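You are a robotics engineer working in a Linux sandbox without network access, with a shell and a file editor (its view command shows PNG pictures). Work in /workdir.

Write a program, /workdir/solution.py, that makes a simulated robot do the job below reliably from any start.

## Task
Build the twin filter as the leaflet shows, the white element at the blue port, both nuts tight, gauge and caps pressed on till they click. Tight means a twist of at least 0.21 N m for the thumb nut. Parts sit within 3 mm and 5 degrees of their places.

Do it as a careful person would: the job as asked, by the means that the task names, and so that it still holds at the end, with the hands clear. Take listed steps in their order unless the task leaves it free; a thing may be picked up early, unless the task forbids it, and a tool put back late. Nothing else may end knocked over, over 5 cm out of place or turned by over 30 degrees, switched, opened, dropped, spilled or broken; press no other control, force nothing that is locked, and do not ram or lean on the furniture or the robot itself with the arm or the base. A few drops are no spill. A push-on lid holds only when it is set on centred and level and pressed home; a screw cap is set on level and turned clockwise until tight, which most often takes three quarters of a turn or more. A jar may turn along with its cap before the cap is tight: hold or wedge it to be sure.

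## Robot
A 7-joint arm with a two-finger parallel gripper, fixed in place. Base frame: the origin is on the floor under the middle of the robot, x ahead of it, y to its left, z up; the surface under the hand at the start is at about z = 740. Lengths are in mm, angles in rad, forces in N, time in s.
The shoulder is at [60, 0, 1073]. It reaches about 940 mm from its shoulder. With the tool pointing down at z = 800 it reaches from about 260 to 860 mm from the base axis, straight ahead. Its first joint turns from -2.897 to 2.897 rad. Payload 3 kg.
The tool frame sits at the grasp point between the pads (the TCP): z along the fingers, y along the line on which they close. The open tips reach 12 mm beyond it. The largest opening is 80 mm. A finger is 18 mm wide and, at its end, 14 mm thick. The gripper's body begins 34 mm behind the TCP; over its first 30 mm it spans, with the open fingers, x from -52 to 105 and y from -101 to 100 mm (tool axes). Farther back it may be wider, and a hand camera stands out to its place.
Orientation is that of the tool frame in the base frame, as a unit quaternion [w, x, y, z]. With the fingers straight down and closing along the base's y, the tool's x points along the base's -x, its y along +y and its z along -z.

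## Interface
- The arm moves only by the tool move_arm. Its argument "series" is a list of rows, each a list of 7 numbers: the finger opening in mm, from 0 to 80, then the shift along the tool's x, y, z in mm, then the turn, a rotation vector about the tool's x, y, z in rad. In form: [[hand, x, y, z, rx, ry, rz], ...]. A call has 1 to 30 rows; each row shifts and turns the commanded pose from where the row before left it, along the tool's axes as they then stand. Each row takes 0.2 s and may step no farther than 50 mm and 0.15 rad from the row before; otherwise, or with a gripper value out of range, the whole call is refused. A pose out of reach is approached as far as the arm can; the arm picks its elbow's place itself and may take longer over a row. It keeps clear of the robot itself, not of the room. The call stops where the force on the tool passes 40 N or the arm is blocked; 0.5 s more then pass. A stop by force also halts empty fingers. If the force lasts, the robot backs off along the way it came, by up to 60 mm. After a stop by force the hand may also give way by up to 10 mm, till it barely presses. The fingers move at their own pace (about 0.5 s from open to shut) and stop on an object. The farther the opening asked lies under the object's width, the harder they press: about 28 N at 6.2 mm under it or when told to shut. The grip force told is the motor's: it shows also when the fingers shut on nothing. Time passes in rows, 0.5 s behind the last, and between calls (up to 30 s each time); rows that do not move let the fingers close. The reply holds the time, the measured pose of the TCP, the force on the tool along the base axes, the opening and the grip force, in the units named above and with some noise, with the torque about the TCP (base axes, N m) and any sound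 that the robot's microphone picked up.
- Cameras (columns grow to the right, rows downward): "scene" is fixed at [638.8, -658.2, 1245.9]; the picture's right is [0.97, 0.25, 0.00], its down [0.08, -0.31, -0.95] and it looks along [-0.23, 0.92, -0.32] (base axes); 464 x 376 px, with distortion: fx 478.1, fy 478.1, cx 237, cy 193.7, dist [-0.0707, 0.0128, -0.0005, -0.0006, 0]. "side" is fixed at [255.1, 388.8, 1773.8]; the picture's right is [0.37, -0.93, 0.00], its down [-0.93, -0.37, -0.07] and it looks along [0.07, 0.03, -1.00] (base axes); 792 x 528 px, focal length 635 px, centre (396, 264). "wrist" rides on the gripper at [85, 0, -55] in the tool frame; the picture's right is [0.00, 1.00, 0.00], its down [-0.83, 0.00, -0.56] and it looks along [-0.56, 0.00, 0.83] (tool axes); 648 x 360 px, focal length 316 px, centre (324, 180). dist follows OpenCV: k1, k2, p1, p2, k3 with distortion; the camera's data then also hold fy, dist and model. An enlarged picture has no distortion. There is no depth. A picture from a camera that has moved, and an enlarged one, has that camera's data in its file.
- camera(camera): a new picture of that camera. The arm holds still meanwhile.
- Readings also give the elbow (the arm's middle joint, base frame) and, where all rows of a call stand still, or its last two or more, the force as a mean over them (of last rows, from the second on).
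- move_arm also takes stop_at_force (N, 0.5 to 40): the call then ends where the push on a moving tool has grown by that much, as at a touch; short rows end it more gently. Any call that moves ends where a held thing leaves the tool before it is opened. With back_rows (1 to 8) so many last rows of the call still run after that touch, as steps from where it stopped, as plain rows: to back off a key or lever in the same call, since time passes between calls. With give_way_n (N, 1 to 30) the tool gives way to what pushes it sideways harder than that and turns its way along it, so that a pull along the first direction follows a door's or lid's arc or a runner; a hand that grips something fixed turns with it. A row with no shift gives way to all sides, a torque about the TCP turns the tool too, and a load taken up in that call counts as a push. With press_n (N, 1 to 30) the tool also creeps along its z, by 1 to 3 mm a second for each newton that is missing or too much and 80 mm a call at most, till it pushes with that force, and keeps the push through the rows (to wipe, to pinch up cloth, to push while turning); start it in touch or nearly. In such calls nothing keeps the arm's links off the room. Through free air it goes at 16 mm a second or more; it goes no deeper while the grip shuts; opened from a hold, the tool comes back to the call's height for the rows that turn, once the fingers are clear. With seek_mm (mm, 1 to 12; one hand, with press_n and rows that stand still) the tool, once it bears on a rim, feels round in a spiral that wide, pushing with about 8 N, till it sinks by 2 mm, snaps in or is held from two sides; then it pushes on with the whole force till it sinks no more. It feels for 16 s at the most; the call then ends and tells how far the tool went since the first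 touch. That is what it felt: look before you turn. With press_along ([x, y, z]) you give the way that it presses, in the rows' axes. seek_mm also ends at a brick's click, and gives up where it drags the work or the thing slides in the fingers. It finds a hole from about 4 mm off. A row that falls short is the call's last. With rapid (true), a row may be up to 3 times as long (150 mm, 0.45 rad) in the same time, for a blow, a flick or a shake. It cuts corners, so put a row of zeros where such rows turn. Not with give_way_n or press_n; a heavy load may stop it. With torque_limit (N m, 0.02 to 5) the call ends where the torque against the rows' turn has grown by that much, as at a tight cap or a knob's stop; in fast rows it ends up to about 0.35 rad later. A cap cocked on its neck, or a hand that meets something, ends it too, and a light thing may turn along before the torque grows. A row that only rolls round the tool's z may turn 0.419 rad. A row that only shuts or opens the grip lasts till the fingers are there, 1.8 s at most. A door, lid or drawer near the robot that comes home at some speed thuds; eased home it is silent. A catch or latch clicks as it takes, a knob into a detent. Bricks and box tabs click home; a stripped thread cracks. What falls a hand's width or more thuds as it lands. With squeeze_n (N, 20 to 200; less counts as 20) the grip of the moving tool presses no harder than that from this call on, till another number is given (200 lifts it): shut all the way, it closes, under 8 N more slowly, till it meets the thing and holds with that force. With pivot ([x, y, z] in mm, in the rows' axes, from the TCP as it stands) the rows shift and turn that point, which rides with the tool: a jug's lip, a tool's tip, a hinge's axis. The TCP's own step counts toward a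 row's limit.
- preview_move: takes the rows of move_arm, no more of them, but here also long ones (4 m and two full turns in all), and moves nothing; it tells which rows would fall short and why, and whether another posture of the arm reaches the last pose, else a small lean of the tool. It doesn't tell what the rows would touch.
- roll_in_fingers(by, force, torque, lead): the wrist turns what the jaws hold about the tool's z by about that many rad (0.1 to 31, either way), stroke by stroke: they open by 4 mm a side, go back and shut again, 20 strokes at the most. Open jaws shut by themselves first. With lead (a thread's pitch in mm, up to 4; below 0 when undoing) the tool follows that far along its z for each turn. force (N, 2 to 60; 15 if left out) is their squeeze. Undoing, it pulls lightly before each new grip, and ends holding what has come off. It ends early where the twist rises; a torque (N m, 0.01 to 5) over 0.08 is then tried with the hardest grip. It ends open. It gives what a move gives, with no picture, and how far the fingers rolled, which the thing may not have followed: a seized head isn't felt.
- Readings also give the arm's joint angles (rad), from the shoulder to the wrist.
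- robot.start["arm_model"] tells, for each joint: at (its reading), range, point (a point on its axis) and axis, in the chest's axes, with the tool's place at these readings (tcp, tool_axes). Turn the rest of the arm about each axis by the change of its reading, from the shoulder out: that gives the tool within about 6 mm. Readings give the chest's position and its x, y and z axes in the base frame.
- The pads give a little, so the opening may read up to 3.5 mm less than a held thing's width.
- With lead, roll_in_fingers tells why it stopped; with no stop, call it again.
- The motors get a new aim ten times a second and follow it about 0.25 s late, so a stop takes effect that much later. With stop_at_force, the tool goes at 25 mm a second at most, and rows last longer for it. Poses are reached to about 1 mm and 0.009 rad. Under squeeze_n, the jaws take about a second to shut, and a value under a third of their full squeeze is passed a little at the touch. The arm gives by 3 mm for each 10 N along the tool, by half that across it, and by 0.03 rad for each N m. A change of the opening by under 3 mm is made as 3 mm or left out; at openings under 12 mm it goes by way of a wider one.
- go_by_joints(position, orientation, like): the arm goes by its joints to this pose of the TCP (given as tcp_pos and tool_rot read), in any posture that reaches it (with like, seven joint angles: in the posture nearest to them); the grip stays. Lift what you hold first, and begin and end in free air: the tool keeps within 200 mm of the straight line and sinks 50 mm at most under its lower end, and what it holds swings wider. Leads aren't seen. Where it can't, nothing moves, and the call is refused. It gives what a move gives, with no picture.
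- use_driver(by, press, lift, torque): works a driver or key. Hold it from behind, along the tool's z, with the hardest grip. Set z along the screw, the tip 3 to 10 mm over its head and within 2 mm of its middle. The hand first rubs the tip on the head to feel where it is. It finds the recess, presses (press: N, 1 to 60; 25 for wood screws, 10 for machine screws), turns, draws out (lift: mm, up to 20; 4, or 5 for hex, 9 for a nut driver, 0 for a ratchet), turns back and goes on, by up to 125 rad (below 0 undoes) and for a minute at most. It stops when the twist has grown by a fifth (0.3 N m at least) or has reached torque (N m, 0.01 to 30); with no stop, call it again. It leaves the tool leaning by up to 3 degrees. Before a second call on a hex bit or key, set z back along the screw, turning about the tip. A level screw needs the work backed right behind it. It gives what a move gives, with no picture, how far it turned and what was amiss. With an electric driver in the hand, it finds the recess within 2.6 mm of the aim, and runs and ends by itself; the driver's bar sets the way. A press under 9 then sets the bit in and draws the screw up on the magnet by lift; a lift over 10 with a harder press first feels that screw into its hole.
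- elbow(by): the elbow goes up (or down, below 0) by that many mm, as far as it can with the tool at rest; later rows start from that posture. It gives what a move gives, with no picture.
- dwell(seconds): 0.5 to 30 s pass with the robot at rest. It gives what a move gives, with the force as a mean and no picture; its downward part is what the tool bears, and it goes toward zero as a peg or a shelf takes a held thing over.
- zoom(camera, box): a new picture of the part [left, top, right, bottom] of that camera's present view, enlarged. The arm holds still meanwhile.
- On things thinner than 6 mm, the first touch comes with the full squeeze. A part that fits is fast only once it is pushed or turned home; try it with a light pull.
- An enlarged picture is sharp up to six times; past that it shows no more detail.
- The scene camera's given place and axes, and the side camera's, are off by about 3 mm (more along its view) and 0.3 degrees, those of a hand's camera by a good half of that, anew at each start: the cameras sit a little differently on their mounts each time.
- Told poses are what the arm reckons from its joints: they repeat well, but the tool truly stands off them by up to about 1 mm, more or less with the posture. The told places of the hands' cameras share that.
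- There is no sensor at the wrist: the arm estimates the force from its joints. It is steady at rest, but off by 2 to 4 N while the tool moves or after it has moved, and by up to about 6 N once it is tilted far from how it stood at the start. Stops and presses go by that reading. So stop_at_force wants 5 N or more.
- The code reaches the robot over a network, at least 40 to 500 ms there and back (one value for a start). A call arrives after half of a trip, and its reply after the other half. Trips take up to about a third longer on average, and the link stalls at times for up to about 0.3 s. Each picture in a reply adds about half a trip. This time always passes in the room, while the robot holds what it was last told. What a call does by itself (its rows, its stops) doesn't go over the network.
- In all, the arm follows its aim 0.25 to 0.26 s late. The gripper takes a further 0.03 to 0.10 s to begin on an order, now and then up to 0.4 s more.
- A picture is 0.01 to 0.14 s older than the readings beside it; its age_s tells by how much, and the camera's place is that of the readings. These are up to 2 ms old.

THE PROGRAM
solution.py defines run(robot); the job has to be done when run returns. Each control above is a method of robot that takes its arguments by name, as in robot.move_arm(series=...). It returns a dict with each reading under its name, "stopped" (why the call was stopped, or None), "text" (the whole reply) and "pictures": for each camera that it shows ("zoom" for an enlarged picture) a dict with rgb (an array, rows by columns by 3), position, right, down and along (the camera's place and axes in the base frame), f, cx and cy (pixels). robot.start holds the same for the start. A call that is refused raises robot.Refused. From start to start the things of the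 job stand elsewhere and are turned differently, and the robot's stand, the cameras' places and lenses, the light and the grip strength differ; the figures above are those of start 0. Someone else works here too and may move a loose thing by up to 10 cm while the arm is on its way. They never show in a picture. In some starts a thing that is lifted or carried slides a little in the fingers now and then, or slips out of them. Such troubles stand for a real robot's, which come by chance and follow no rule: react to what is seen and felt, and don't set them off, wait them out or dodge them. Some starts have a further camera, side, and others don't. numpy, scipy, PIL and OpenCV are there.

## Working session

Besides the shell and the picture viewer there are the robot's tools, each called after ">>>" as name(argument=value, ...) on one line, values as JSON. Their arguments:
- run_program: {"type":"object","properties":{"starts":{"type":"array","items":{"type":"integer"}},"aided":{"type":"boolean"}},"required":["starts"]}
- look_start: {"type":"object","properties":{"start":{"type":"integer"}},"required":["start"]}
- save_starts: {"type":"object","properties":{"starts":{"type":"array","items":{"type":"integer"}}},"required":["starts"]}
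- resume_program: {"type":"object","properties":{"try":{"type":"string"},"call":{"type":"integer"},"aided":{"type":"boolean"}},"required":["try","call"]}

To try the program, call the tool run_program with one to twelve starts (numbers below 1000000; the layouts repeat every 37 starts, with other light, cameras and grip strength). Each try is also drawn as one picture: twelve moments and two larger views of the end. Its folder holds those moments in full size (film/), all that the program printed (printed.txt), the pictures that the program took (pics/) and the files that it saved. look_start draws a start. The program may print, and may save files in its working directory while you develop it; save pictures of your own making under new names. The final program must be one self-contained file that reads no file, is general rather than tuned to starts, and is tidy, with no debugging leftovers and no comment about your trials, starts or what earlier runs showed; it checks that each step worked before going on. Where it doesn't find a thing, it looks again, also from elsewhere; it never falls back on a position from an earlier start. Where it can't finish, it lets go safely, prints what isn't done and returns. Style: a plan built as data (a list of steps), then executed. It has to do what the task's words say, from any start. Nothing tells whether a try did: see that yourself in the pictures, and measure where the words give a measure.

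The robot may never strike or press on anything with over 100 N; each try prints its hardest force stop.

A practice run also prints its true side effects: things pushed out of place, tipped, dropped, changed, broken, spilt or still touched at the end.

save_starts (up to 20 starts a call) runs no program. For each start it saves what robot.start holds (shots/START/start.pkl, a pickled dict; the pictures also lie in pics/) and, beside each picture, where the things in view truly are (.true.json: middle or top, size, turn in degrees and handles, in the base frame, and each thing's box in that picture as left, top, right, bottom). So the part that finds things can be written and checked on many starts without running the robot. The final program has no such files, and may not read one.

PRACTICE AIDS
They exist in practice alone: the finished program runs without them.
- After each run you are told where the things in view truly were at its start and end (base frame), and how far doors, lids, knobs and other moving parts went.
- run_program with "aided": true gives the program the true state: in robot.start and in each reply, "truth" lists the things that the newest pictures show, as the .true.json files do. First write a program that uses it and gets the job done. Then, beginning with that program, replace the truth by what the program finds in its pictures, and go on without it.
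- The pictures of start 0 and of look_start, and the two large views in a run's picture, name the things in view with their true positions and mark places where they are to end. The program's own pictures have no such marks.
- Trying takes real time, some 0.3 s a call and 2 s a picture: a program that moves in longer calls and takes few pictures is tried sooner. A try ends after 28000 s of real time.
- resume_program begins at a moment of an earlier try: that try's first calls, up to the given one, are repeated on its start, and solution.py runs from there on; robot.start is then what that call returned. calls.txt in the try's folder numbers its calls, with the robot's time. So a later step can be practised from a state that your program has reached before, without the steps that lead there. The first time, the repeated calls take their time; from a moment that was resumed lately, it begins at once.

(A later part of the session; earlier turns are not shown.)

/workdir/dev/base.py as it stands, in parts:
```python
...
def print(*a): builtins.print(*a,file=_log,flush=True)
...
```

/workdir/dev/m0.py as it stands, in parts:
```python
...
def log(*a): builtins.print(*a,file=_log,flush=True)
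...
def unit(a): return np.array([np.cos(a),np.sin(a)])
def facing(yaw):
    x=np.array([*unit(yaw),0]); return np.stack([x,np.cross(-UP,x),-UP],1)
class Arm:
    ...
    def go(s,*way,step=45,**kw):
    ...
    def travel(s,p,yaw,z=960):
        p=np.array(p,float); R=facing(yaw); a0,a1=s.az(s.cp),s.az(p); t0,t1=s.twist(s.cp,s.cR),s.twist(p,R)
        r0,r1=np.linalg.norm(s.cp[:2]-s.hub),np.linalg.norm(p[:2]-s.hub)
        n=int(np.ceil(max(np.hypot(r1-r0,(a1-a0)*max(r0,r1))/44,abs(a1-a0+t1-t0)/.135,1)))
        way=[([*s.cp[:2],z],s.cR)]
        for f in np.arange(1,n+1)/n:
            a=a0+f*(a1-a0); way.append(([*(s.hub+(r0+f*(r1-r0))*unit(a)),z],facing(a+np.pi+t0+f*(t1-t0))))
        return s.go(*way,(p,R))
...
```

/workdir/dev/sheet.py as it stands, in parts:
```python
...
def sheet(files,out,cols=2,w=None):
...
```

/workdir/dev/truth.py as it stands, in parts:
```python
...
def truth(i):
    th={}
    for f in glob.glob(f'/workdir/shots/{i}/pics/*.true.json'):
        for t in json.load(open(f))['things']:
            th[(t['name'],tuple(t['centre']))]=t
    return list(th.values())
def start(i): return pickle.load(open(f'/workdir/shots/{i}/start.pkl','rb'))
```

```bash
cd /workdir && cat dev/e5.py && cat dev/e6.py && cat dev/truth.py dev/sheet.py
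```

```text
def run(robot):
    a=Arm(robot)
    T={}
    for t in robot.start['truth']: T.setdefault(t['name'],[]).append(t)
    t=T.pop('filter manifold')[0]
    m=calibrate(a,np.array([*t['centre'][:2],np.radians(t['yaw'])]))
    def cyls(skip=None):
        return [(*t['centre'][:2],t['size'][0]/2,t['foot_top_z'][1]) for L in T.values() for t in L if t is not skip]+[(*site(m,k),5,863) for k in (1,3)]
    def best_yaw(p,g,cyl,pref=0):
        tw=np.arange(-1.7,3.3,.05); sc=[min(clearance(p,facing(a.az(p)+np.pi+t),g,cyl),15)-abs(t-pref)*1.0 for t in tw]
        log('  yaw',tw[np.argmax(sc)],max(sc))
        return a.az(p)+np.pi+tw[np.argmax(sc)]
    def tr(name,k):
        a.zoom([*site(m,k),800],60)
        log('  truth',[(t['name'],np.array(t['centre'][:2])-site(m,k),t['foot_top_z'],t['tilt']) for t in a.truth if np.linalg.norm(t['centre'][:2]-site(m,k))<40 and t['name']==name])
    rings=T['seal ring']; rc=[np.array(t['centre'][:2],float) for t in rings]
    for i,k in ((0,1),(1,3)):
        d=rc[i]-rc[1-i]; d/=np.linalg.norm(d); p=np.array([*(rc[i]+27*d),755+(3 if i else 7)])
        yaw=min([np.arctan2(d[1],d[0])+s for s in(np.pi/2,-np.pi/2)],key=lambda y:abs(wrap(y-a.az(p)-np.pi)))
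        a.grip=16; a.travel(p+[0,0,30],yaw); a.go((p,a.cR),step=15); a.show('ring at')
        a.still(0,2); a.show('closed'); off=facing(yaw).T@[*(-27*d),0]
        a.go((p+[0,0,60],a.cR)); a.zoom(a.p+a.R@off,40)
        yaw=a.az(m)+np.pi; q=np.array([*site(m,k),900])-facing(yaw)@off
        a.travel(q,yaw); a.zoom(a.p+a.R@off,45); q[2]=836; a.go((q,facing(yaw)),step=20); a.show('low'); 
        a.go((q-[0,0,12],facing(yaw)),stop_at_force=6); a.show('palm'); a.go((a.p+[0,0,3],facing(yaw))); a.zoom(a.p+a.R@off,45)
        a.still(14,2); a.show('released'); a.go((q+[0,0,80],a.cR)); tr('seal ring',k)
    T.pop('seal ring')
    stack=[]
    def pick(name,dz,i=0):
        t=T[name][i]; p=np.array([*t['centre'][:2],t['foot_top_z'][1]-dz],float); g=min(80,t['size'][0]+16)
        yaw=best_yaw(p,g,cyls(t)+stack); a.grip=g; a.travel(p+[0,0,25],yaw); a.go((p,facing(yaw)),step=15); a.show('at '+name)
        a.still(0,2); a.show('closed'); T[name].pop(i)
        return t['size'][2]-dz,t['size'][0]
    def put(name,k,dz,mouth,seat,press=None):
        L,w=pick(name,dz); q=np.array([*site(m,k),seat+L])
        yaw=best_yaw(q,w+10,cyls()[:-2]+[c for c in stack if np.linalg.norm(c[:2]-q[:2])>5]+[(0,0,1,1)]); R=facing(yaw)
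        a.travel([*q[:2],max(mouth+L+30,925)],yaw); a.zoom([*q[:2],mouth+10],50)
        a.go(([*q[:2],mouth+L+4],R),step=25); a.show(' over'); log('  err',a.p[:2]+a.R[:2,2]*L-q[:2])
        a.go((q-[0,0,4],R),stop_at_force=7,step=10); a.show(' down'); log('  bottom',a.p[2]-L)
        if press:
            a.still(None,8,press_n=press); a.show(' press'); log('  bottom',a.p[2]-L)
            a.go((a.p+[0,0,.5],R)); a.show(' relax')
        if name=='thumb nut':
            for i in range(5):
                r=robot.roll_in_fingers(by=31,torque=0.35,lead=1.5); a.read(r,1); a.show(' roll'); log(r['text'][:0])
                if r['stopped']: break
            a.grip=r['finger_gap']
        a.still(min(80,w+10),2); a.show(' open'); a.go(([*a.cp[:2],930],a.cR)); tr(name,k)
    for k in (1,3): put('support core',k,1,863,777)
    put('white filter element',1,1,863,777); put('black filter element',3,1,863,777)
    for k in (1,3): put('polished tube',k,7,863,770); stack.append(np.array([*site(m,k),28,850])); stack.append(np.array([*site(m,k),15,868]))
    for k in (1,3): put('tube lid',k,2,863,834)
    for k in (1,3): put('thumb nut',k,2,863,850)
    put('pressure gauge',2,1,785,772,25); put('blue port cap',0,3,785,770,25); put('red port cap',4,3,785,770,25)
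def attitude(yaw,lean=0.): return facing(yaw)@rot([0,lean,0])
def run(robot):
    a=Arm(robot); data=[]; a.grip=0
    def green(rgb):
        x=np.log(cv2.GaussianBlur(rgb.astype(np.float32),(0,0),1.5)+8)
        return (x[...,1]-x[...,0]*.55-x[...,2]*.45)>.1
    st=dict(az=a.az(a.p),tw=a.twist(a.p,a.R),lean=0.,r=np.linalg.norm(a.p[:2]-a.hub),z=a.p[2])
    def goto(**new):
        e={**st,**new}; n=int(np.ceil(max(abs(e['az']-st['az'])*600/44,abs(e['az']-st['az']+e['tw']-st['tw'])/.12,abs(e['lean']-st['lean'])/.12,1)))
        way=[]
        for f in np.arange(1,n+1)/n:
            c={k:st[k]+f*(e[k]-st[k]) for k in st}
            way.append(([*(a.hub+c['r']*unit(c['az'])),c['z']],attitude(c['az']+np.pi+c['tw'],c['lean'])))
        a.go(*way); st.update(e); log(e,a.p-way[-1][0],a.rep['joint angles'],a.rep['stopped'])
    az0=st['az']; todo={0}; done=set(); k=0
    goto(z=1110)
    while todo:
        k=min(todo,key=lambda j:abs(j-k)+.1*j); todo.remove(k); done.add(k)
        goto(az=az0+.35*k,tw=np.pi/2,lean=.597,r=570,z=1110)
        pic=robot.camera(camera='wrist')['pictures']['wrist']; d=dict(pic=pic,R=a.R,p=a.p,gap=a.rep['finger_gap'],k=k,wide=True); data.append(d)
        g=green(pic['rgb']); v,u=np.nonzero(g[::4,::4]); P=back(d,np.zeros(6),np.stack([u,v],1)*4.,740)[:,:2]-a.hub
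        rel=wrap(np.arctan2(P[:,1],P[:,0])-st['az']); near=np.linalg.norm(P,axis=1)<900
        for s in(1,-1):
            if (near&(s*rel>.22)).sum()>300 and k+s not in done and abs(az0+.35*(k+s))<2.4: todo.add(k+s)
        for x0 in(0,162,324):
            for y0 in(0,90,180)[::2]:
                pic=robot.zoom(camera='wrist',box=[x0,y0,x0+324,y0+180])['pictures']['zoom']; data.append(dict(pic=pic,R=a.R,p=a.p,gap=a.rep['finger_gap'],k=k,wide=False))
    for d in data: d['pic']['rgb']=cv2.imencode('.png',d['pic']['rgb'])[1]
    pickle.dump(data,open('data.pkl','wb'))
    if abs(robot.start['tcp_pos'][0]-80.2)<1:
        goto(az=.8,tw=np.pi,lean=0,r=600,z=1050)
        for lean in(0,.2,.4,.6,.75,.9):
            R=attitude(.8,lean); p=np.array([*(a.hub+950*unit(.8)),760])
            r=robot.preview_move(series=[[0,0,0,0,0,lean,0],[0,*(R.T@(p-a.p)).tolist(),0,0,0]]); log(lean,r['text'])
            for rr in range(770,900,6):
                p=np.array([*(a.hub+rr*unit(.8)),760])
                r=robot.preview_move(series=[[0,0,0,0,0,lean,0],[0,*(R.T@(p-a.p)).tolist(),0,0,0]])
                if 'row' in r['text'] and 'short' in r['text'] and 'no row' not in r['text']: log(lean,rr,r['text']); break
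import pickle,json,glob,numpy as np
def truth(i):
    th={}
    for f in glob.glob(f'/workdir/shots/{i}/pics/*.true.json'):
        for t in json.load(open(f))['things']:
            th[(t['name'],tuple(t['centre']))]=t
    return list(th.values())
def start(i): return pickle.load(open(f'/workdir/shots/{i}/start.pkl','rb'))
import sys,glob
from PIL import Image, ImageDraw
def sheet(files,out,cols=2,w=None):
    ims=[Image.open(f).convert('RGB') for f in files]
    if w: ims=[im.resize((w,int(im.height*w/im.width)),Image.LANCZOS) for im in ims]
    W=max(i.width for i in ims);H=max(i.height for i in ims)
    S=Image.new('RGB',(W*cols,H*((len(ims)+cols-1)//cols)))
    for k,im in enumerate(ims):
        ImageDraw.Draw(im).text((3,3),files[k].split('/')[-1],fill=(255,255,0))
        S.paste(im,((k%cols)*W,(k//cols)*H))
    S.save(out)
if __name__=='__main__':
    sheet(sys.argv[3:],'/tmp/a.png',int(sys.argv[1]),int(sys.argv[2]) or None)
```

```bash
cd /workdir && mkdir -p /tmp/sv && cat > dev/sv.py <<'E'
import pickle,cv2,numpy as np,sys
def load(i,run='009'):
    D=pickle.load(open(f'/workdir/runs/{run}_start{i}/data.pkl','rb'))
    for d in D: d['pic']['rgb']=cv2.imdecode(d['pic']['rgb'],1)
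    return D
if __name__=='__main__':
    i=int(sys.argv[1]); D=load(i)
    fs=[]
    for n,d in enumerate(D):
        if d['wide']: cv2.imwrite(f'/tmp/sv/{i}_{n}.png',d['pic']['rgb'][...,::-1]); fs.append(f'/tmp/sv/{i}_{n}.png')
    from sheet import sheet
    sheet(fs,'/tmp/a.png',2)
E
cd dev && python3 sv.py 0
```

```text
(no output)
```

View /tmp/a.png

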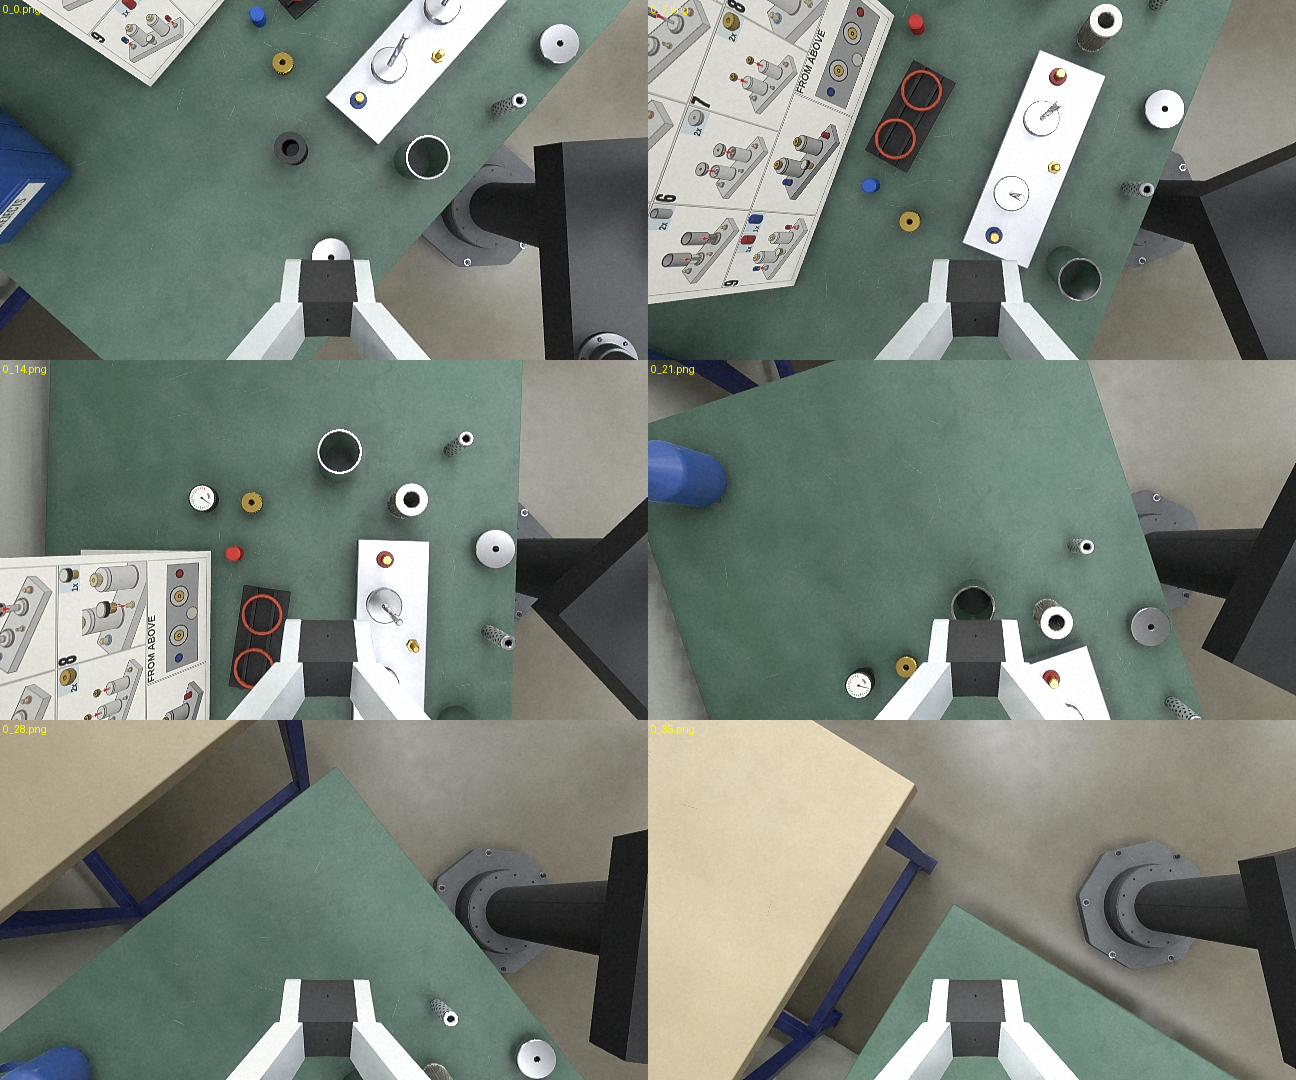

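```bash
cd /workdir/dev && cat > crops.py <<'E'
import sys,numpy as np,cv2
from sv import load
from truth import truth
def cam(d):
    p=d['pic']; return np.array(p['position']),np.stack([p['right'],p['down'],p['along']],1)
def proj(d,P):
    o,C=cam(d); v=(P-o)@C; p=d['pic']; return v[...,:2]/v[...,2:]*p['f']+[p['cx'],p['cy']]
names=['seal ring','support core','white filter element','black filter element','polished tube','tube lid','thumb nut','pressure gauge','blue port cap','red port cap']
rows=[]
for i in (0,3,4,5,8,9,11,13,14,17):
    D=load(i); T=truth(i); row=[]
    for nm in names:
        ts=[t for t in T if t['name']==nm]
        for t in (ts+[None])[:2 if nm in('polished tube','tube lid','support core') else 1]:
            if t is None: row.append(np.zeros((96,96,3),np.uint8)); continue
            P=np.array([*t['centre'][:2],t['foot_top_z'][1]]); best=None
            for d in D:
                if d['wide']: continue
                u=proj(d,P); o,C=cam(d)
                if 40<u[0]<608 and 40<u[1]<320:
                    v=d['R'].T@(P-o); off=np.linalg.norm((P-o)[:2])
                    tv=(P-o)@d['R']; ang=-tv[0]/tv[2]
                    if ang>1.15: continue
                    if best is None or off<best[0]: best=(off,d)
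            if best is None: row.append(np.zeros((96,96,3),np.uint8)); continue
            s=np.arange(96)-47.5; X,Y=np.meshgrid(s,s); u=proj(best[1],np.stack([X+P[0],Y+P[1],X*0+P[2]],-1))
            row.append(cv2.remap(best[1]['pic']['rgb'],(u-.5).astype(np.float32),None,cv2.INTER_LINEAR))
    rows.append(np.hstack(row))
cv2.imwrite('/tmp/a.png',np.vstack(rows)[...,::-1])
E
python3 crops.py
```

```text
(no output)
```

View /tmp/a.png

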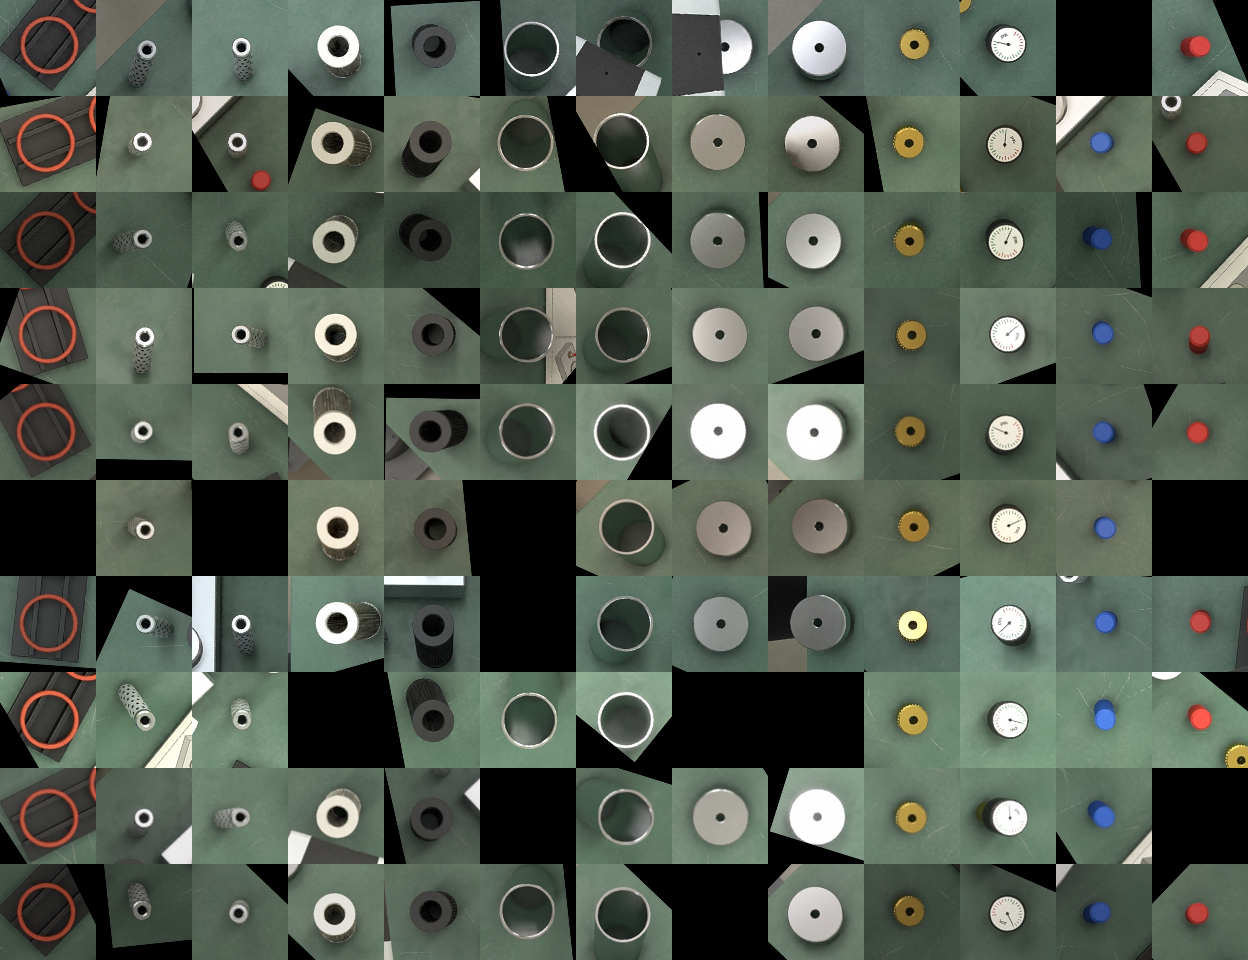

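```bash
cd /workdir/dev && cat > stats.py <<'E'
import sys,numpy as np,cv2
from sv import load
from truth import truth
np.set_printoptions(precision=2,suppress=True,linewidth=200)
def cam(d):
    p=d['pic']; return np.array(p['position']),np.stack([p['right'],p['down'],p['along']],1)
def proj(d,P):
    o,C=cam(d); v=(P-o)@C; p=d['pic']; return v[...,:2]/v[...,2:]*p['f']+[p['cx'],p['cy']]
def tones(rgb):
    x=np.log(rgb.astype(np.float32)+10); r,g,b=x[...,0],x[...,1],x[...,2]
    return np.stack([(r+g+b)/3,g-(r+b)/2,r-b],-1)
B={'seal ring':[(26,28),(18,22)],'support core':[(6.5,9),(0,2.5)],'white filter element':[(13,19),(0,8)],'black filter element':[(13,19),(0,8)],'polished tube':[(26.3,27.3),(20,23),(31,34)],'tube lid':[(8,25),(0,2.5)],'thumb nut':[(7,13),(0,2)],'pressure gauge':[(4,12),(17.2,18.3)],'blue port cap':[(0,8)],'red port cap':[(0,8)]}
S={}
for i in (0,3,4,5,8,9,11,13,14,17):
    D=[d for d in load(i) if d['wide']]; T=truth(i); out=[]
    for d in D:
        t=tones(d['pic']['rgb']); tb=cv2.blur(t,(5,5)); g=tb[...,1]; k=g>np.percentile(g,92); ref=np.median(tb[k],0)
        k=np.abs(tb-ref)[...,1:].max(-1)<.08; ref=np.median(tb[k],0); out.append(np.r_[ref,k.mean()])
        for th in T:
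            L=[(th['name'],np.array([*th['centre'][:2],th['foot_top_z'][1]]),B[th['name']])] if th['name'] in B else []
            if th['name']=='filter manifold':
                a=np.radians(th['yaw']); Rm=np.array([[np.cos(a),-np.sin(a)],[np.sin(a),np.cos(a)]])
                L=[(n,np.array([*(th['centre'][:2]+Rm@s),z]),b) for n,s,z,b in(('blueport',[-118,12],770,[(8,11),(15,22)]),('redport',[118,12],770,[(8,11),(15,22)]))]
            for nm,P,bands in L:
                u=proj(d,P)
                if not(30<u[0]<618 and 30<u[1]<330) or (u[1]>225 and 200<u[0]<450): continue
                for j,(r0,r1) in enumerate(bands):
                    r,a=np.meshgrid(np.linspace(r0,r1,4),np.arange(24)*np.pi/12)
                    u=proj(d,P+np.stack([r*np.cos(a),r*np.sin(a),0*r],-1))
                    S.setdefault((nm,j),[]).append(np.median(cv2.remap(t,(u-.5).astype(np.float32),None,1).reshape(-1,3),0)-ref)
    print(i,*out)
for k in sorted(S):
    v=np.array(S[k]); print(k,len(v),*[np.percentile(v[:,c],[0,5,50,95,100]) for c in range(3)])
for i in range(20):
    T=truth(i); m=[t for t in T if t['name']=='filter manifold'][0]; c=np.array(m['centre'][:2])-[60,0]
    rr=[round(np.hypot(t['centre'][0]-60,t['centre'][1])) for t in T if t['name']=='seal ring']
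    print(i,round(np.hypot(*c)),round(np.degrees(np.arctan2(c[1],c[0]))),round((m['yaw']-np.degrees(np.arctan2(c[1],c[0]))+180)%360-180),rr,end=' | ')
E
python3 stats.py
```

```text
0 [ 4.75  0.15 -0.11  0.52] [ 4.66  0.14 -0.1   0.37] [ 4.74  0.14 -0.1   0.46] [ 4.73  0.16 -0.11  0.6 ] [ 4.73  0.15 -0.11  0.35] [ 4.91  0.15 -0.1   0.1 ]
3 [4.63 0.16 0.05 0.55] [4.75 0.16 0.06 0.4 ] [4.71 0.17 0.06 0.48] [4.7  0.17 0.05 0.57] [4.7  0.17 0.05 0.31] [4.82 0.16 0.05 0.51]
4 [ 4.76  0.17 -0.01  0.35] [ 4.64  0.18 -0.02  0.52] [ 4.81  0.18 -0.02  0.31] [ 4.63  0.18 -0.02  0.46] [ 4.8   0.18 -0.02  0.54] [ 4.76  0.18 -0.02  0.31]
5 [4.74 0.15 0.   0.5 ] [4.73 0.15 0.01 0.36] [4.72 0.16 0.   0.5 ] [4.75 0.16 0.   0.59] [4.89 0.16 0.   0.33] [4.87 0.15 0.   0.44]
8 [4.73 0.16 0.   0.49] [ 4.91  0.16 -0.    0.54] [4.87 0.16 0.   0.25] [4.53 0.15 0.01 0.35] [4.73 0.15 0.   0.5 ] [ 4.78  0.15 -0.    0.5 ]
9 [4.7  0.15 0.08 0.57] [4.66 0.15 0.09 0.44] [4.73 0.15 0.09 0.42] [4.67 0.16 0.08 0.57] [4.68 0.15 0.08 0.31] [4.71 0.15 0.08 0.43]
11 [ 4.71  0.17 -0.1   0.55] [ 4.72  0.16 -0.1   0.42] [ 4.83  0.16 -0.1   0.43] [ 4.81  0.17 -0.1   0.55] [ 4.78  0.17 -0.1   0.31] [ 4.82  0.16 -0.1   0.5 ]
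13 [ 5.02  0.18 -0.03  0.47] [ 4.96  0.18 -0.02  0.36] [ 4.98  0.19 -0.03  0.51] [ 4.98  0.2  -0.03  0.45] [ 5.03  0.19 -0.02  0.14]
14 [ 4.83  0.16 -0.03  0.48] [ 4.76  0.15 -0.03  0.36] [ 4.78  0.16 -0.03  0.45] [ 4.83  0.16 -0.03  0.5 ] [ 4.87  0.16 -0.03  0.21]
17 [ 4.75  0.16 -0.02  0.25] [ 4.76  0.17 -0.02  0.53] [ 4.46  0.16 -0.02  0.43] [ 4.49  0.15 -0.02  0.37] [ 4.58  0.16 -0.03  0.51]
('black filter element', 0) 13 [-0.52 -0.43 -0.29 -0.14 -0.12] [-0.15 -0.15 -0.14 -0.14 -0.14] [0.06 0.06 0.06 0.07 0.07]
('black filter element', 1) 13 [-2.3  -2.23 -1.88 -0.83 -0.75] [-0.18 -0.18 -0.12 -0.1  -0.09] [0.02 0.03 0.07 0.13 0.13]
('blue port cap', 0) 14 [0.06 0.07 0.13 0.26 0.31] [-0.26 -0.26 -0.25 -0.23 -0.22] [-0.95 -0.95 -0.86 -0.75 -0.73]
('blueport', 0) 17 [0.03 0.03 0.13 0.34 0.5 ] [-0.27 -0.26 -0.23 -0.19 -0.15] [-0.49 -0.43 -0.2  -0.1  -0.02]
('blueport', 1) 17 [0.62 0.67 0.82 0.91 0.92] [-0.18 -0.17 -0.16 -0.15 -0.15] [-0.07 -0.05  0.02  0.1   0.1 ]
('polished tube', 0) 24 [-0.37 -0.29  0.2   0.55  0.56] [-0.19 -0.15 -0.12 -0.06 -0.06] [0.01 0.01 0.07 0.08 0.09]
('polished tube', 1) 24 [-0.94 -0.93 -0.7  -0.48 -0.46] [-0.1  -0.1  -0.05  0.01  0.03] [-0.02 -0.02  0.02  0.04  0.04]
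('polished tube', 2) 24 [-0.28 -0.23 -0.07  0.07  0.11] [-0.05 -0.05 -0.01  0.01  0.01] [-0.02 -0.01  0.    0.02  0.02]
('pressure gauge', 0) 15 [0.6  0.64 0.78 0.86 0.93] [-0.19 -0.18 -0.16 -0.13 -0.12] [-0.04 -0.01  0.04  0.11  0.12]
('pressure gauge', 1) 15 [-0.26 -0.2   0.04  0.17  0.18] [-0.13 -0.13 -0.11 -0.07 -0.05] [0.02 0.03 0.05 0.08 0.08]
('red port cap', 0) 12 [-0.08 -0.07  0.03  0.17  0.22] [-0.61 -0.6  -0.58 -0.53 -0.53] [0.93 0.93 1.05 1.14 1.14]
('redport', 0) 13 [-0.02 -0.01  0.11  0.33  0.45] [-0.37 -0.36 -0.33 -0.23 -0.22] [0.32 0.38 0.56 0.66 0.67]
('redport', 1) 13 [0.56 0.67 0.84 0.92 0.93] [-0.18 -0.18 -0.16 -0.14 -0.14] [-0.06 -0.06  0.03  0.1   0.1 ]
('seal ring', 0) 24 [-0.53 -0.4  -0.08  0.09  0.14] [-0.38 -0.37 -0.36 -0.35 -0.33] [0.76 0.78 0.82 0.88 0.88]
('seal ring', 1) 24 [-0.85 -0.77 -0.65 -0.43 -0.43] [-0.18 -0.17 -0.16 -0.15 -0.14] [0.07 0.07 0.1  0.12 0.15]
('support core', 0) 33 [0.03 0.1  0.52 0.8  0.87] [-0.16 -0.16 -0.14 -0.11 -0.1 ] [-0.03 -0.01  0.05  0.1   0.1 ]
('support core', 1) 33 [-2.22 -2.1  -1.27  0.04  0.61] [-0.15 -0.15 -0.11 -0.04 -0.01] [-0.35 -0.06  0.08  0.13  0.25]
('thumb nut', 0) 25 [-0.02  0.03  0.13  0.74  0.77] [-0.15 -0.12  0.1   0.11  0.11] [0.03 0.17 0.89 0.92 0.92]
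('thumb nut', 1) 25 [-1.94 -1.63 -1.02 -0.51  0.51] [-0.01  0.03  0.17  0.33  0.39] [0.38 0.56 1.21 1.47 1.56]
('tube lid', 0) 38 [-0.23  0.05  0.57  0.83  0.91] [-0.19 -0.17 -0.15 -0.14 -0.13] [-0.06 -0.01  0.06  0.11  0.12]
('tube lid', 1) 38 [-2.09 -1.81 -0.82  0.31  0.37] [-0.17 -0.16 -0.11 -0.03  0.05] [-0.03 -0.01  0.06  0.19  0.27]
('white filter element', 0) 18 [0.6  0.65 0.76 0.87 0.89] [-0.19 -0.17 -0.15 -0.12 -0.12] [0.   0.01 0.08 0.1  0.11]
('white filter element', 1) 18 [-1.22 -1.21 -0.94 -0.56 -0.47] [-0.13 -0.12 -0.1  -0.05 -0.05] [0.13 0.14 0.24 0.41 0.41]
0 491 59 -104 [688, 664] | 1 512 64 110 [732, 689] | 2 582 53 -97 [763, 754] | 3 442 61 -106 [628, 634] | 4 467 55 93 [667, 658] | 5 484 16 -107 [618, 583] | 6 607 46 -89 [758, 767] | 7 482 52 -95 [692, 645] | 8 413 -38 -93 [593, 610] | 9 513 59 81 [686, 667] | 10 457 54 -107 [592, 585] | 11 408 -6 -84 [591, 609] | 12 538 57 45 [756, 726] | 13 576 57 79 [771, 742] | 14 552 49 88 [682, 705] | 15 522 54 99 [720, 729] | 16 531 56 101 [700, 706] | 17 482 60 67 [712, 691] | 18 491 54 -96 [634, 631] | 19 460 59 46 [635, 644] | 
```

```bash
cd /workdir/dev && cat > v1.py <<'E'
import sys,numpy as np,cv2
from sv import load
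def tones(rgb):
    x=np.log(rgb.astype(np.float32)+10); r,g,b=x[...,0],x[...,1],x[...,2]
    return np.stack([(r+g+b)/3,g-(r+b)/2,r-b],-1)
rows=[]
for i,ks in ((14,(1,2)),(5,(1,2)),(8,(3,4)),(17,(2,3))):
    D=[d for d in load(i) if d['wide']]; row=[]
    for k in ks:
        d=D[k]; t=tones(d['pic']['rgb']); tb=cv2.blur(t,(3,3)); g=tb[...,1]; kk=g>np.percentile(g,92); ref=np.median(tb[kk],0)
        kk=np.abs(tb-ref)[...,1:].max(-1)<.08; ref=np.median(tb[kk],0)
        G=np.clip((tb-ref)[...,1]*700+160,0,255).astype(np.uint8)
        row+=[cv2.resize(d['pic']['rgb'],None,fx=.6,fy=.6,interpolation=cv2.INTER_AREA),cv2.resize(np.dstack([G]*3),None,fx=.6,fy=.6,interpolation=cv2.INTER_AREA)]
    rows.append(np.hstack(row))
cv2.imwrite('/tmp/a.png',np.vstack(rows)[...,::-1])
E
python3 v1.py
```

```text
(no output)
```

View /tmp/a.png

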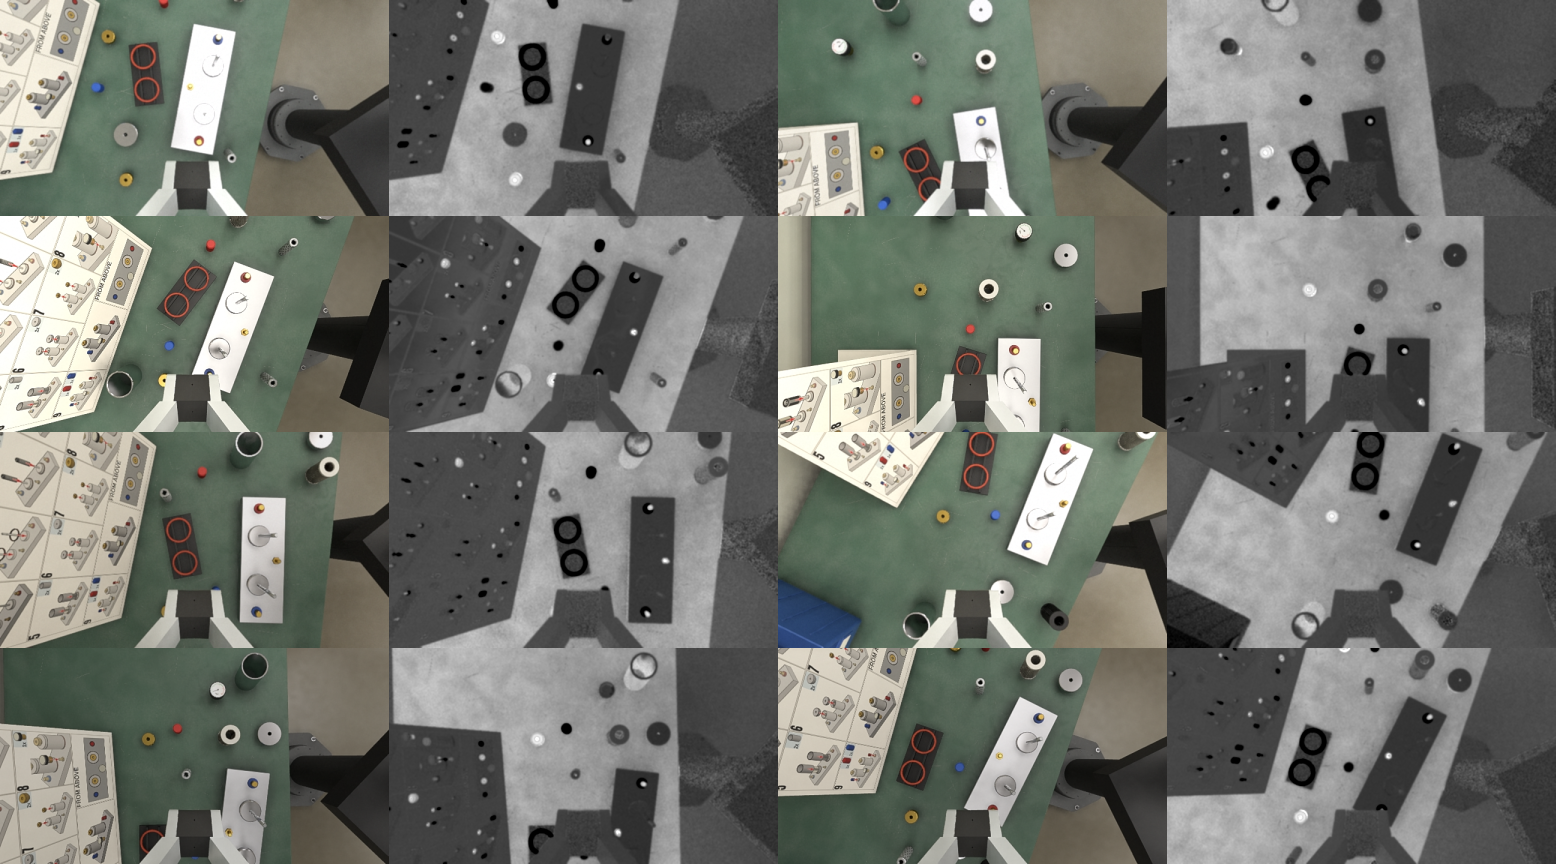

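```bash
cd /workdir/dev && cat > v2.py <<'E'
import sys,time,numpy as np,cv2
from sv import load
from truth import truth
np.set_printoptions(precision=2,suppress=True,linewidth=200)
class View:
    def __init__(s,d):
        p=d['pic']; s.rgb=p['rgb']; s.o=np.array(p['position']); C=np.stack([p['right'],p['down'],p['along']])
        s.K=np.array([[p['f'],0,p['cx']-.5],[0,p['f'],p['cy']-.5],[0,0,1]])@C
        x=np.log(s.rgb.astype(np.float32)+10); r,g,b=x[...,0],x[...,1],x[...,2]
        t=np.stack([(r+g+b)/3,g-(r+b)/2,r-b],-1); tb=cv2.blur(t,(3,3))
        k=tb[...,1]>np.percentile(tb[...,1],94); ref=np.median(tb[k],0)
        k=np.abs(tb-ref)[...,1:].max(-1)<.08; ref=np.median(tb[k],0)
        s.t=t-ref; tb=tb-ref
        s.bare=((tb[...,1]>-.085)&(np.abs(tb[...,2])<.2)&(tb[...,0]<.5)).astype(np.float32)
        s.ok=np.ones(s.bare.shape,np.float32); s.ok[:2]=s.ok[-2:]=0; s.ok[:,:2]=s.ok[:,-2:]=0
        cv2.fillPoly(s.ok,[np.array([[278,252],[378,252],[386,300],[440,360],[216,360],[270,300]])],0)
    def warp(s,img,org,step,n,z):
        H=s.K@np.array([[step,0,org[0]-s.o[0]],[0,step,org[1]-s.o[1]],[0,0,z-s.o[2]]])
        return cv2.warpPerspective(img,H,n,flags=cv2.INTER_LINEAR|cv2.WARP_INVERSE_MAP)
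INF=9
K={ # top, circles, face band, lo, hi
'seal ring':(756,(29,25),(26,28),(-INF,-INF,.35),(INF,-.2,INF)),
'support core':(795,(10,5),(6.5,9),(-.15,-.3,-.25),(INF,-.06,.25)),
'white filter element':(795,(21,11),(13,19),(.35,-.3,-.25),(INF,-.06,.25)),
'black filter element':(795,(21,11),(13,19),(-INF,-.3,-.25),(.15,-.07,.25)),
'polished tube':(810,(28.3,25.3),(0,22),(-INF,-.17,-.25),(-.1,INF,.25)),
'tube lid':(756,(28,4.75),(8,25),(-.5,-.3,-.25),(INF,-.08,.25)),
'thumb nut':(757,(15,4),(7,13),(-.3,-.2,0),(INF,INF,INF)),
'pressure gauge':(773,(16.5,19),(0,13),(.35,-.3,-.25),(INF,-.06,.25)),
'blue port cap':(762,(10.3,),(0,8),(-INF,-INF,-INF),(INF,INF,-.35)),
'red port cap':(762,(10.3,),(0,8),(-INF,-INF,.45),(INF,-.35,INF))}
step=1.5
def detect(V):
    org=np.min([v.o[:2] for v in V],0)-420; n=tuple(((np.max([v.o[:2] for v in V],0)+420-org)/step).astype(int))
    y,x=np.mgrid[-36:37,-36:37]*step; rad=np.hypot(x,y).astype(np.float32); ang=np.arctan2(y,x).astype(np.float32)
    def mean(img,w): return cv2.filter2D(img,-1,(w/np.abs(w).sum()).astype(np.float32))
    out={}
    for nm,(z,circles,band,lo,hi) in K.items():
        acc=0; cnt=1e-3
        for v in V:
            w=v.warp(v.t,org,step,n,z); ok=cv2.erode(v.warp(v.ok,org,step,n,z),None)
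            gx,gy=cv2.Scharr(w,-1,1,0)/32,cv2.Scharr(w,-1,0,1)/32; one=np.ones((1,3),np.float32)
            xx,yy,xy=[cv2.transform(q,one) for q in(gx*gx,gy*gy,gx*gy)]; e=xx+yy+.04**2
            acc=acc+cv2.merge([(xx-yy)/e*ok,2*xy/e*ok,v.warp(v.bare,org,step,n,z)*ok,*[c*ok for c in cv2.split(w)]]); cnt=cnt+ok
        acc=acc/cnt[...,None]
        S=0
        for r in circles:
            w=np.exp(-(rad-r)**2/2); w/=w.sum()
            S=S+(cv2.filter2D(acc[...,0],-1,w*np.cos(2*ang))+cv2.filter2D(acc[...,1],-1,w*np.sin(2*ang)))/len(circles)
        face=mean(acc[...,3:].copy(),(rad>=band[0])*(rad<=band[1])*1.)
        around=mean(acc[...,2].copy(),(rad>max(circles)+5)*(rad<max(circles)+20)*1.)
        S=S*((face>lo)&(face<hi)).all(-1)*((around>.25)|(nm=='seal ring'))
        out[nm]=[]
        for _ in range(4):
            i,j=np.unravel_index(S.argmax(),S.shape); out[nm].append((S[i,j],org+step*np.array([j,i]),around[i,j])); cv2.circle(S,(int(j),int(i)),14,0,-1)
    return out
if __name__=='__main__':
  R={}
  for i in (0,3,4,5,8,9,11,13,14,17):
    V=[View(d) for d in load(i) if d['wide']]; T=truth(i); t0=time.time(); out=detect(V); print(i,round(time.time()-t0,1),end=': ')
    for nm,L in out.items():
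        for s,p,ar in L:
            t=min(T,key=lambda t:np.linalg.norm(t['centre'][:2]-p)); e=np.linalg.norm(t['centre'][:2]-p)
            R.setdefault(nm,([],[]))[0 if t['name']==nm and e<6 else 1].append((round(float(s),2),i,round(e,1),t['name'][:9]))
  for nm,(a,b) in R.items(): print('\n',nm,len(a),sorted(a)[:4],max(x[2] for x in a),'\n     false',sorted(b)[::-1][:6])
E
python3 v2.py | sed 's/np.float64//g'
```

```text
0 9.1: 3 7.6: 4 6.5: 5 6.6: 8 6.4: 9 6.8: 11 5.9: 13 6.2: 14 5.8: 17 5.9: 
 seal ring 20 [(0.88, 9, (3.6), 'seal ring'), (0.89, 0, (4.3), 'seal ring'), (0.9, 0, (3.8), 'seal ring'), (0.9, 9, (2.9), 'seal ring')] 4.3 
     false [(0.0, 17, (916.5), 'tube lid'), (0.0, 17, (916.5), 'tube lid'), (0.0, 14, (1041.2), 'support c'), (-0.0, 14, (1041.2), 'support c'), (0.0, 13, (1051.8), 'polished '), (-0.0, 13, (1051.8), 'polished ')]

 support core 20 [(0.63, 0, (3.5), 'support c'), (0.71, 11, (1.0), 'support c'), (0.71, 14, (0.6), 'support c'), (0.72, 0, (2.7), 'support c')] 3.5 
     false [(0.58, 3, (6.6), 'thumb nut'), (0.54, 11, (10.1), 'thumb nut'), (0.43, 17, (5.7), 'tube lid'), (0.41, 13, (6.7), 'tube lid'), (0.41, 4, (252.9), 'red port '), (0.39, 11, (6.6), 'tube lid')]

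 white filter element 10 [(0.78, 3, (3.0), 'white fil'), (0.82, 0, (3.0), 'white fil'), (0.85, 9, (2.8), 'white fil'), (0.85, 11, (1.8), 'white fil')] 3.0 
     false [(0.44, 17, (114.8), 'tube lid'), (0.39, 13, (84.4), 'tube lid'), (0.36, 5, (98.0), 'black fil'), (0.33, 11, (227.0), 'polished '), (0.3, 14, (118.6), 'filter ma'), (0.29, 9, (212.9), 'red port ')]

 black filter element 10 [(0.73, 14, (2.6), 'black fil'), (0.75, 9, (2.3), 'black fil'), (0.76, 0, (2.5), 'black fil'), (0.77, 5, (1.5), 'black fil')] 3.0 
     false [(0.56, 17, (14.2), 'seal ring'), (0.56, 9, (10.2), 'seal ring'), (0.54, 3, (12.6), 'seal ring'), (0.51, 5, (5.5), 'seal ring'), (0.5, 11, (10.5), 'seal ring'), (0.5, 5, (8.0), 'seal ring')]

 polished tube 20 [(0.74, 3, (3.8), 'polished '), (0.77, 5, (2.5), 'polished '), (0.79, 0, (3.8), 'polished '), (0.82, 11, (1.4), 'polished ')] 3.8 
     false [(0.68, 11, (4.9), 'seal ring'), (0.4, 4, (11.8), 'seal ring'), (0.38, 3, (10.3), 'seal ring'), (0.36, 13, (27.2), 'seal ring'), (0.34, 14, (22.0), 'seal ring'), (0.34, 4, (14.0), 'black fil')]

 tube lid 19 [(0.54, 9, (2.2), 'tube lid'), (0.58, 0, (3.1), 'tube lid'), (0.6, 9, (3.6), 'tube lid'), (0.62, 11, (2.4), 'tube lid')] 3.6 
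     false [(0.5, 11, (5.1), 'seal ring'), (0.5, 5, (4.5), 'seal ring'), (0.49, 11, (5.3), 'seal ring'), (0.49, 3, (3.3), 'seal ring'), (0.48, 8, (2.5), 'seal ring'), (0.48, 5, (4.5), 'seal ring')]

 thumb nut 20 [(0.69, 9, (2.8), 'thumb nut'), (0.81, 0, (4.0), 'thumb nut'), (0.84, 0, (3.7), 'thumb nut'), (0.85, 5, (2.4), 'thumb nut')] 4.0 
     false [(0.56, 8, (3.2), 'support c'), (0.47, 17, (1.1), 'tube lid'), (0.46, 14, (1.7), 'tube lid'), (0.46, 13, (1.4), 'tube lid'), (0.46, 13, (0.9), 'tube lid'), (0.46, 9, (8.7), 'support c')]

 pressure gauge 9 [(0.78, 5, (1.5), 'pressure '), (0.79, 11, (2.4), 'pressure '), (0.8, 3, (2.8), 'pressure '), (0.8, 17, (2.5), 'pressure ')] 3.5 
     false [(0.76, 0, (6.0), 'pressure '), (0.62, 3, (6.6), 'thumb nut'), (0.51, 11, (4.3), 'thumb nut'), (0.31, 17, (12.3), 'tube lid'), (0.3, 17, (10.5), 'tube lid'), (0.3, 8, (12.2), 'tube lid')]

 blue port cap 10 [(0.84, 0, (3.5), 'blue port'), (0.89, 13, (1.1), 'blue port'), (0.89, 14, (1.6), 'blue port'), (0.9, 4, (2.0), 'blue port')] 3.5 
     false [(0.53, 8, (262.8), 'polished '), (0.48, 14, (299.4), 'tube lid'), (0.46, 4, (323.8), 'tube lid'), (0.44, 11, (410.4), 'thumb nut'), (0.44, 11, (369.6), 'pressure '), (0.42, 5, (310.6), 'tube lid')]

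 red port cap 10 [(0.78, 9, (2.6), 'red port '), (0.86, 0, (3.0), 'red port '), (0.88, 4, (2.7), 'red port '), (0.88, 13, (1.6), 'red port ')] 3.0 
     false [(0.0, 17, (916.5), 'tube lid'), (0.0, 17, (916.5), 'tube lid'), (-0.0, 17, (916.5), 'tube lid'), (0.0, 14, (1041.2), 'support c'), (0.0, 14, (1041.2), 'support c'), (-0.0, 14, (1041.2), 'support c')]
```

```bash
cd /workdir/dev && python3 - <<'E'
from truth import *
s=start(0); print([j['range'] for j in s['arm_model']['joints']] if 'joints' in s['arm_model'] else s['arm_model'])
for i in range(20):
    T=truth(i); L=sorted((round(np.hypot(t['centre'][0]-60,t['centre'][1])),t['name'][:12],round(np.degrees(np.arctan2(t['centre'][1],t['centre'][0]-60)))) for t in T); print(i,len(T),L[:2],L[-1:])
E
cat > e7.py <<'E'
def run(robot):
    a=Arm(robot); az=-0.7
    for tw in (0,1.57,3.1):
        a.travel([*(a.hub+420*unit(az)),960],az+np.pi+tw)
        for r,z in ((320,960),(280,960),(245,960),(245,900),(245,860),(245,800),(245,760),(215,760),(215,860),(215,900),(300,900)):
            p=np.array([*(a.hub+r*unit(az)),z]); t=a.rep['t']; R=facing(az+np.pi+tw); a.go((p,R)); 
            log(tw,r,z,'err',a.p-p,Rotation.from_matrix(R.T@a.R).as_rotvec(),a.rep['joint angles'],round(a.rep['t']-t,1),a.rep['stopped'],a.rep['wrist_force'])
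E
cat m0.py e7.py > ../solution.py
```

```text
{'at': [1.28247, -0.55641, 0.22253, 2.64662, 0.13579, 1.04615, 1.40202], 'range': [[-2.86234, 2.86234], [-1.72788, 1.72788], [-2.86234, 2.86234], [0.10472, 3.03687], [-2.86234, 2.86234], [-0.57596, 3.12414], [-3.64774, 2.07694]], 'point': [[60.0, 0.0, 0.0], [60.0, 0.0, 0.0], [12.5, -160.0, 268.3], [14.5, -89.3, 310.8], [65.5, 280.4, 188.5], [65.5, 280.4, 188.5], [80.0, 367.0, 81.4]], 'axis': [[0.0, 0.0, 1.0], [-0.9587, 0.2844, 0.0], [-0.1502, -0.5063, 0.8492], [-0.9884, 0.0977, -0.1166], [0.1435, 0.8526, -0.5025], [-0.9861, 0.1663, 0.0004], [-0.0007, -0.0017, -1.0]], 'slides': [False, False, False, False, False, False, False], 'tcp': [80.0, 366.8, -18.6], 'tool_axes': [[-1.0, -0.0017, 0.0007], [-0.0017, 1.0, -0.0017], [-0.0007, -0.0017, -1.0]]}
0 16 [(328, 'tube lid', 43), (345, 'support core', 63)] [(746, 'pressure gau', 39)]
1 16 [(402, 'tube lid', 38), (512, 'filter manif', 64)] [(780, 'polished tub', 92)]
2 16 [(467, 'polished tub', 45), (468, 'tube lid', 56)] [(798, 'thumb nut', 36)]
3 16 [(302, 'polished tub', 47), (392, 'white filter', 18)] [(747, 'thumb nut', 74)]
4 16 [(463, 'tube lid', 15), (467, 'filter manif', 55)] [(875, 'polished tub', 68)]
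5 16 [(404, 'tube lid', -30), (411, 'support core', 33)] [(732, 'polished tub', 27)]
6 16 [(444, 'support core', 55), (489, 'tube lid', 34)] [(879, 'pressure gau', 29)]
7 16 [(392, 'tube lid', 72), (417, 'white filter', 20)] [(755, 'tube lid', 22)]
8 16 [(341, 'white filter', -74), (390, 'tube lid', -85)] [(729, 'pressure gau', -78)]
9 16 [(355, 'tube lid', 34), (398, 'tube lid', 68)] [(762, 'polished tub', 81)]
10 16 [(383, 'support core', 77), (457, 'filter manif', 54)] [(736, 'thumb nut', 65)]
11 16 [(246, 'tube lid', 8), (351, 'white filter', -30)] [(691, 'polished tub', -27)]
12 16 [(467, 'support core', 26), (522, 'support core', 81)] [(808, 'pressure gau', 26)]
13 16 [(539, 'polished tub', 32), (576, 'filter manif', 57)] [(864, 'support core', 69)]
14 16 [(491, 'support core', 65), (541, 'black filter', 69)] [(888, 'pressure gau', 26)]
15 16 [(369, 'support core', 59), (431, 'support core', 28)] [(776, 'thumb nut', 32)]
16 16 [(507, 'polished tub', 27), (531, 'filter manif', 56)] [(833, 'tube lid', 67)]
17 16 [(405, 'tube lid', 30), (482, 'filter manif', 60)] [(749, 'support core', 78)]
18 16 [(394, 'tube lid', 64), (416, 'white filter', 18)] [(800, 'tube lid', 73)]
19 16 [(420, 'polished tub', 25), (460, 'filter manif', 59)] [(772, 'polished tub', 90)]
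```

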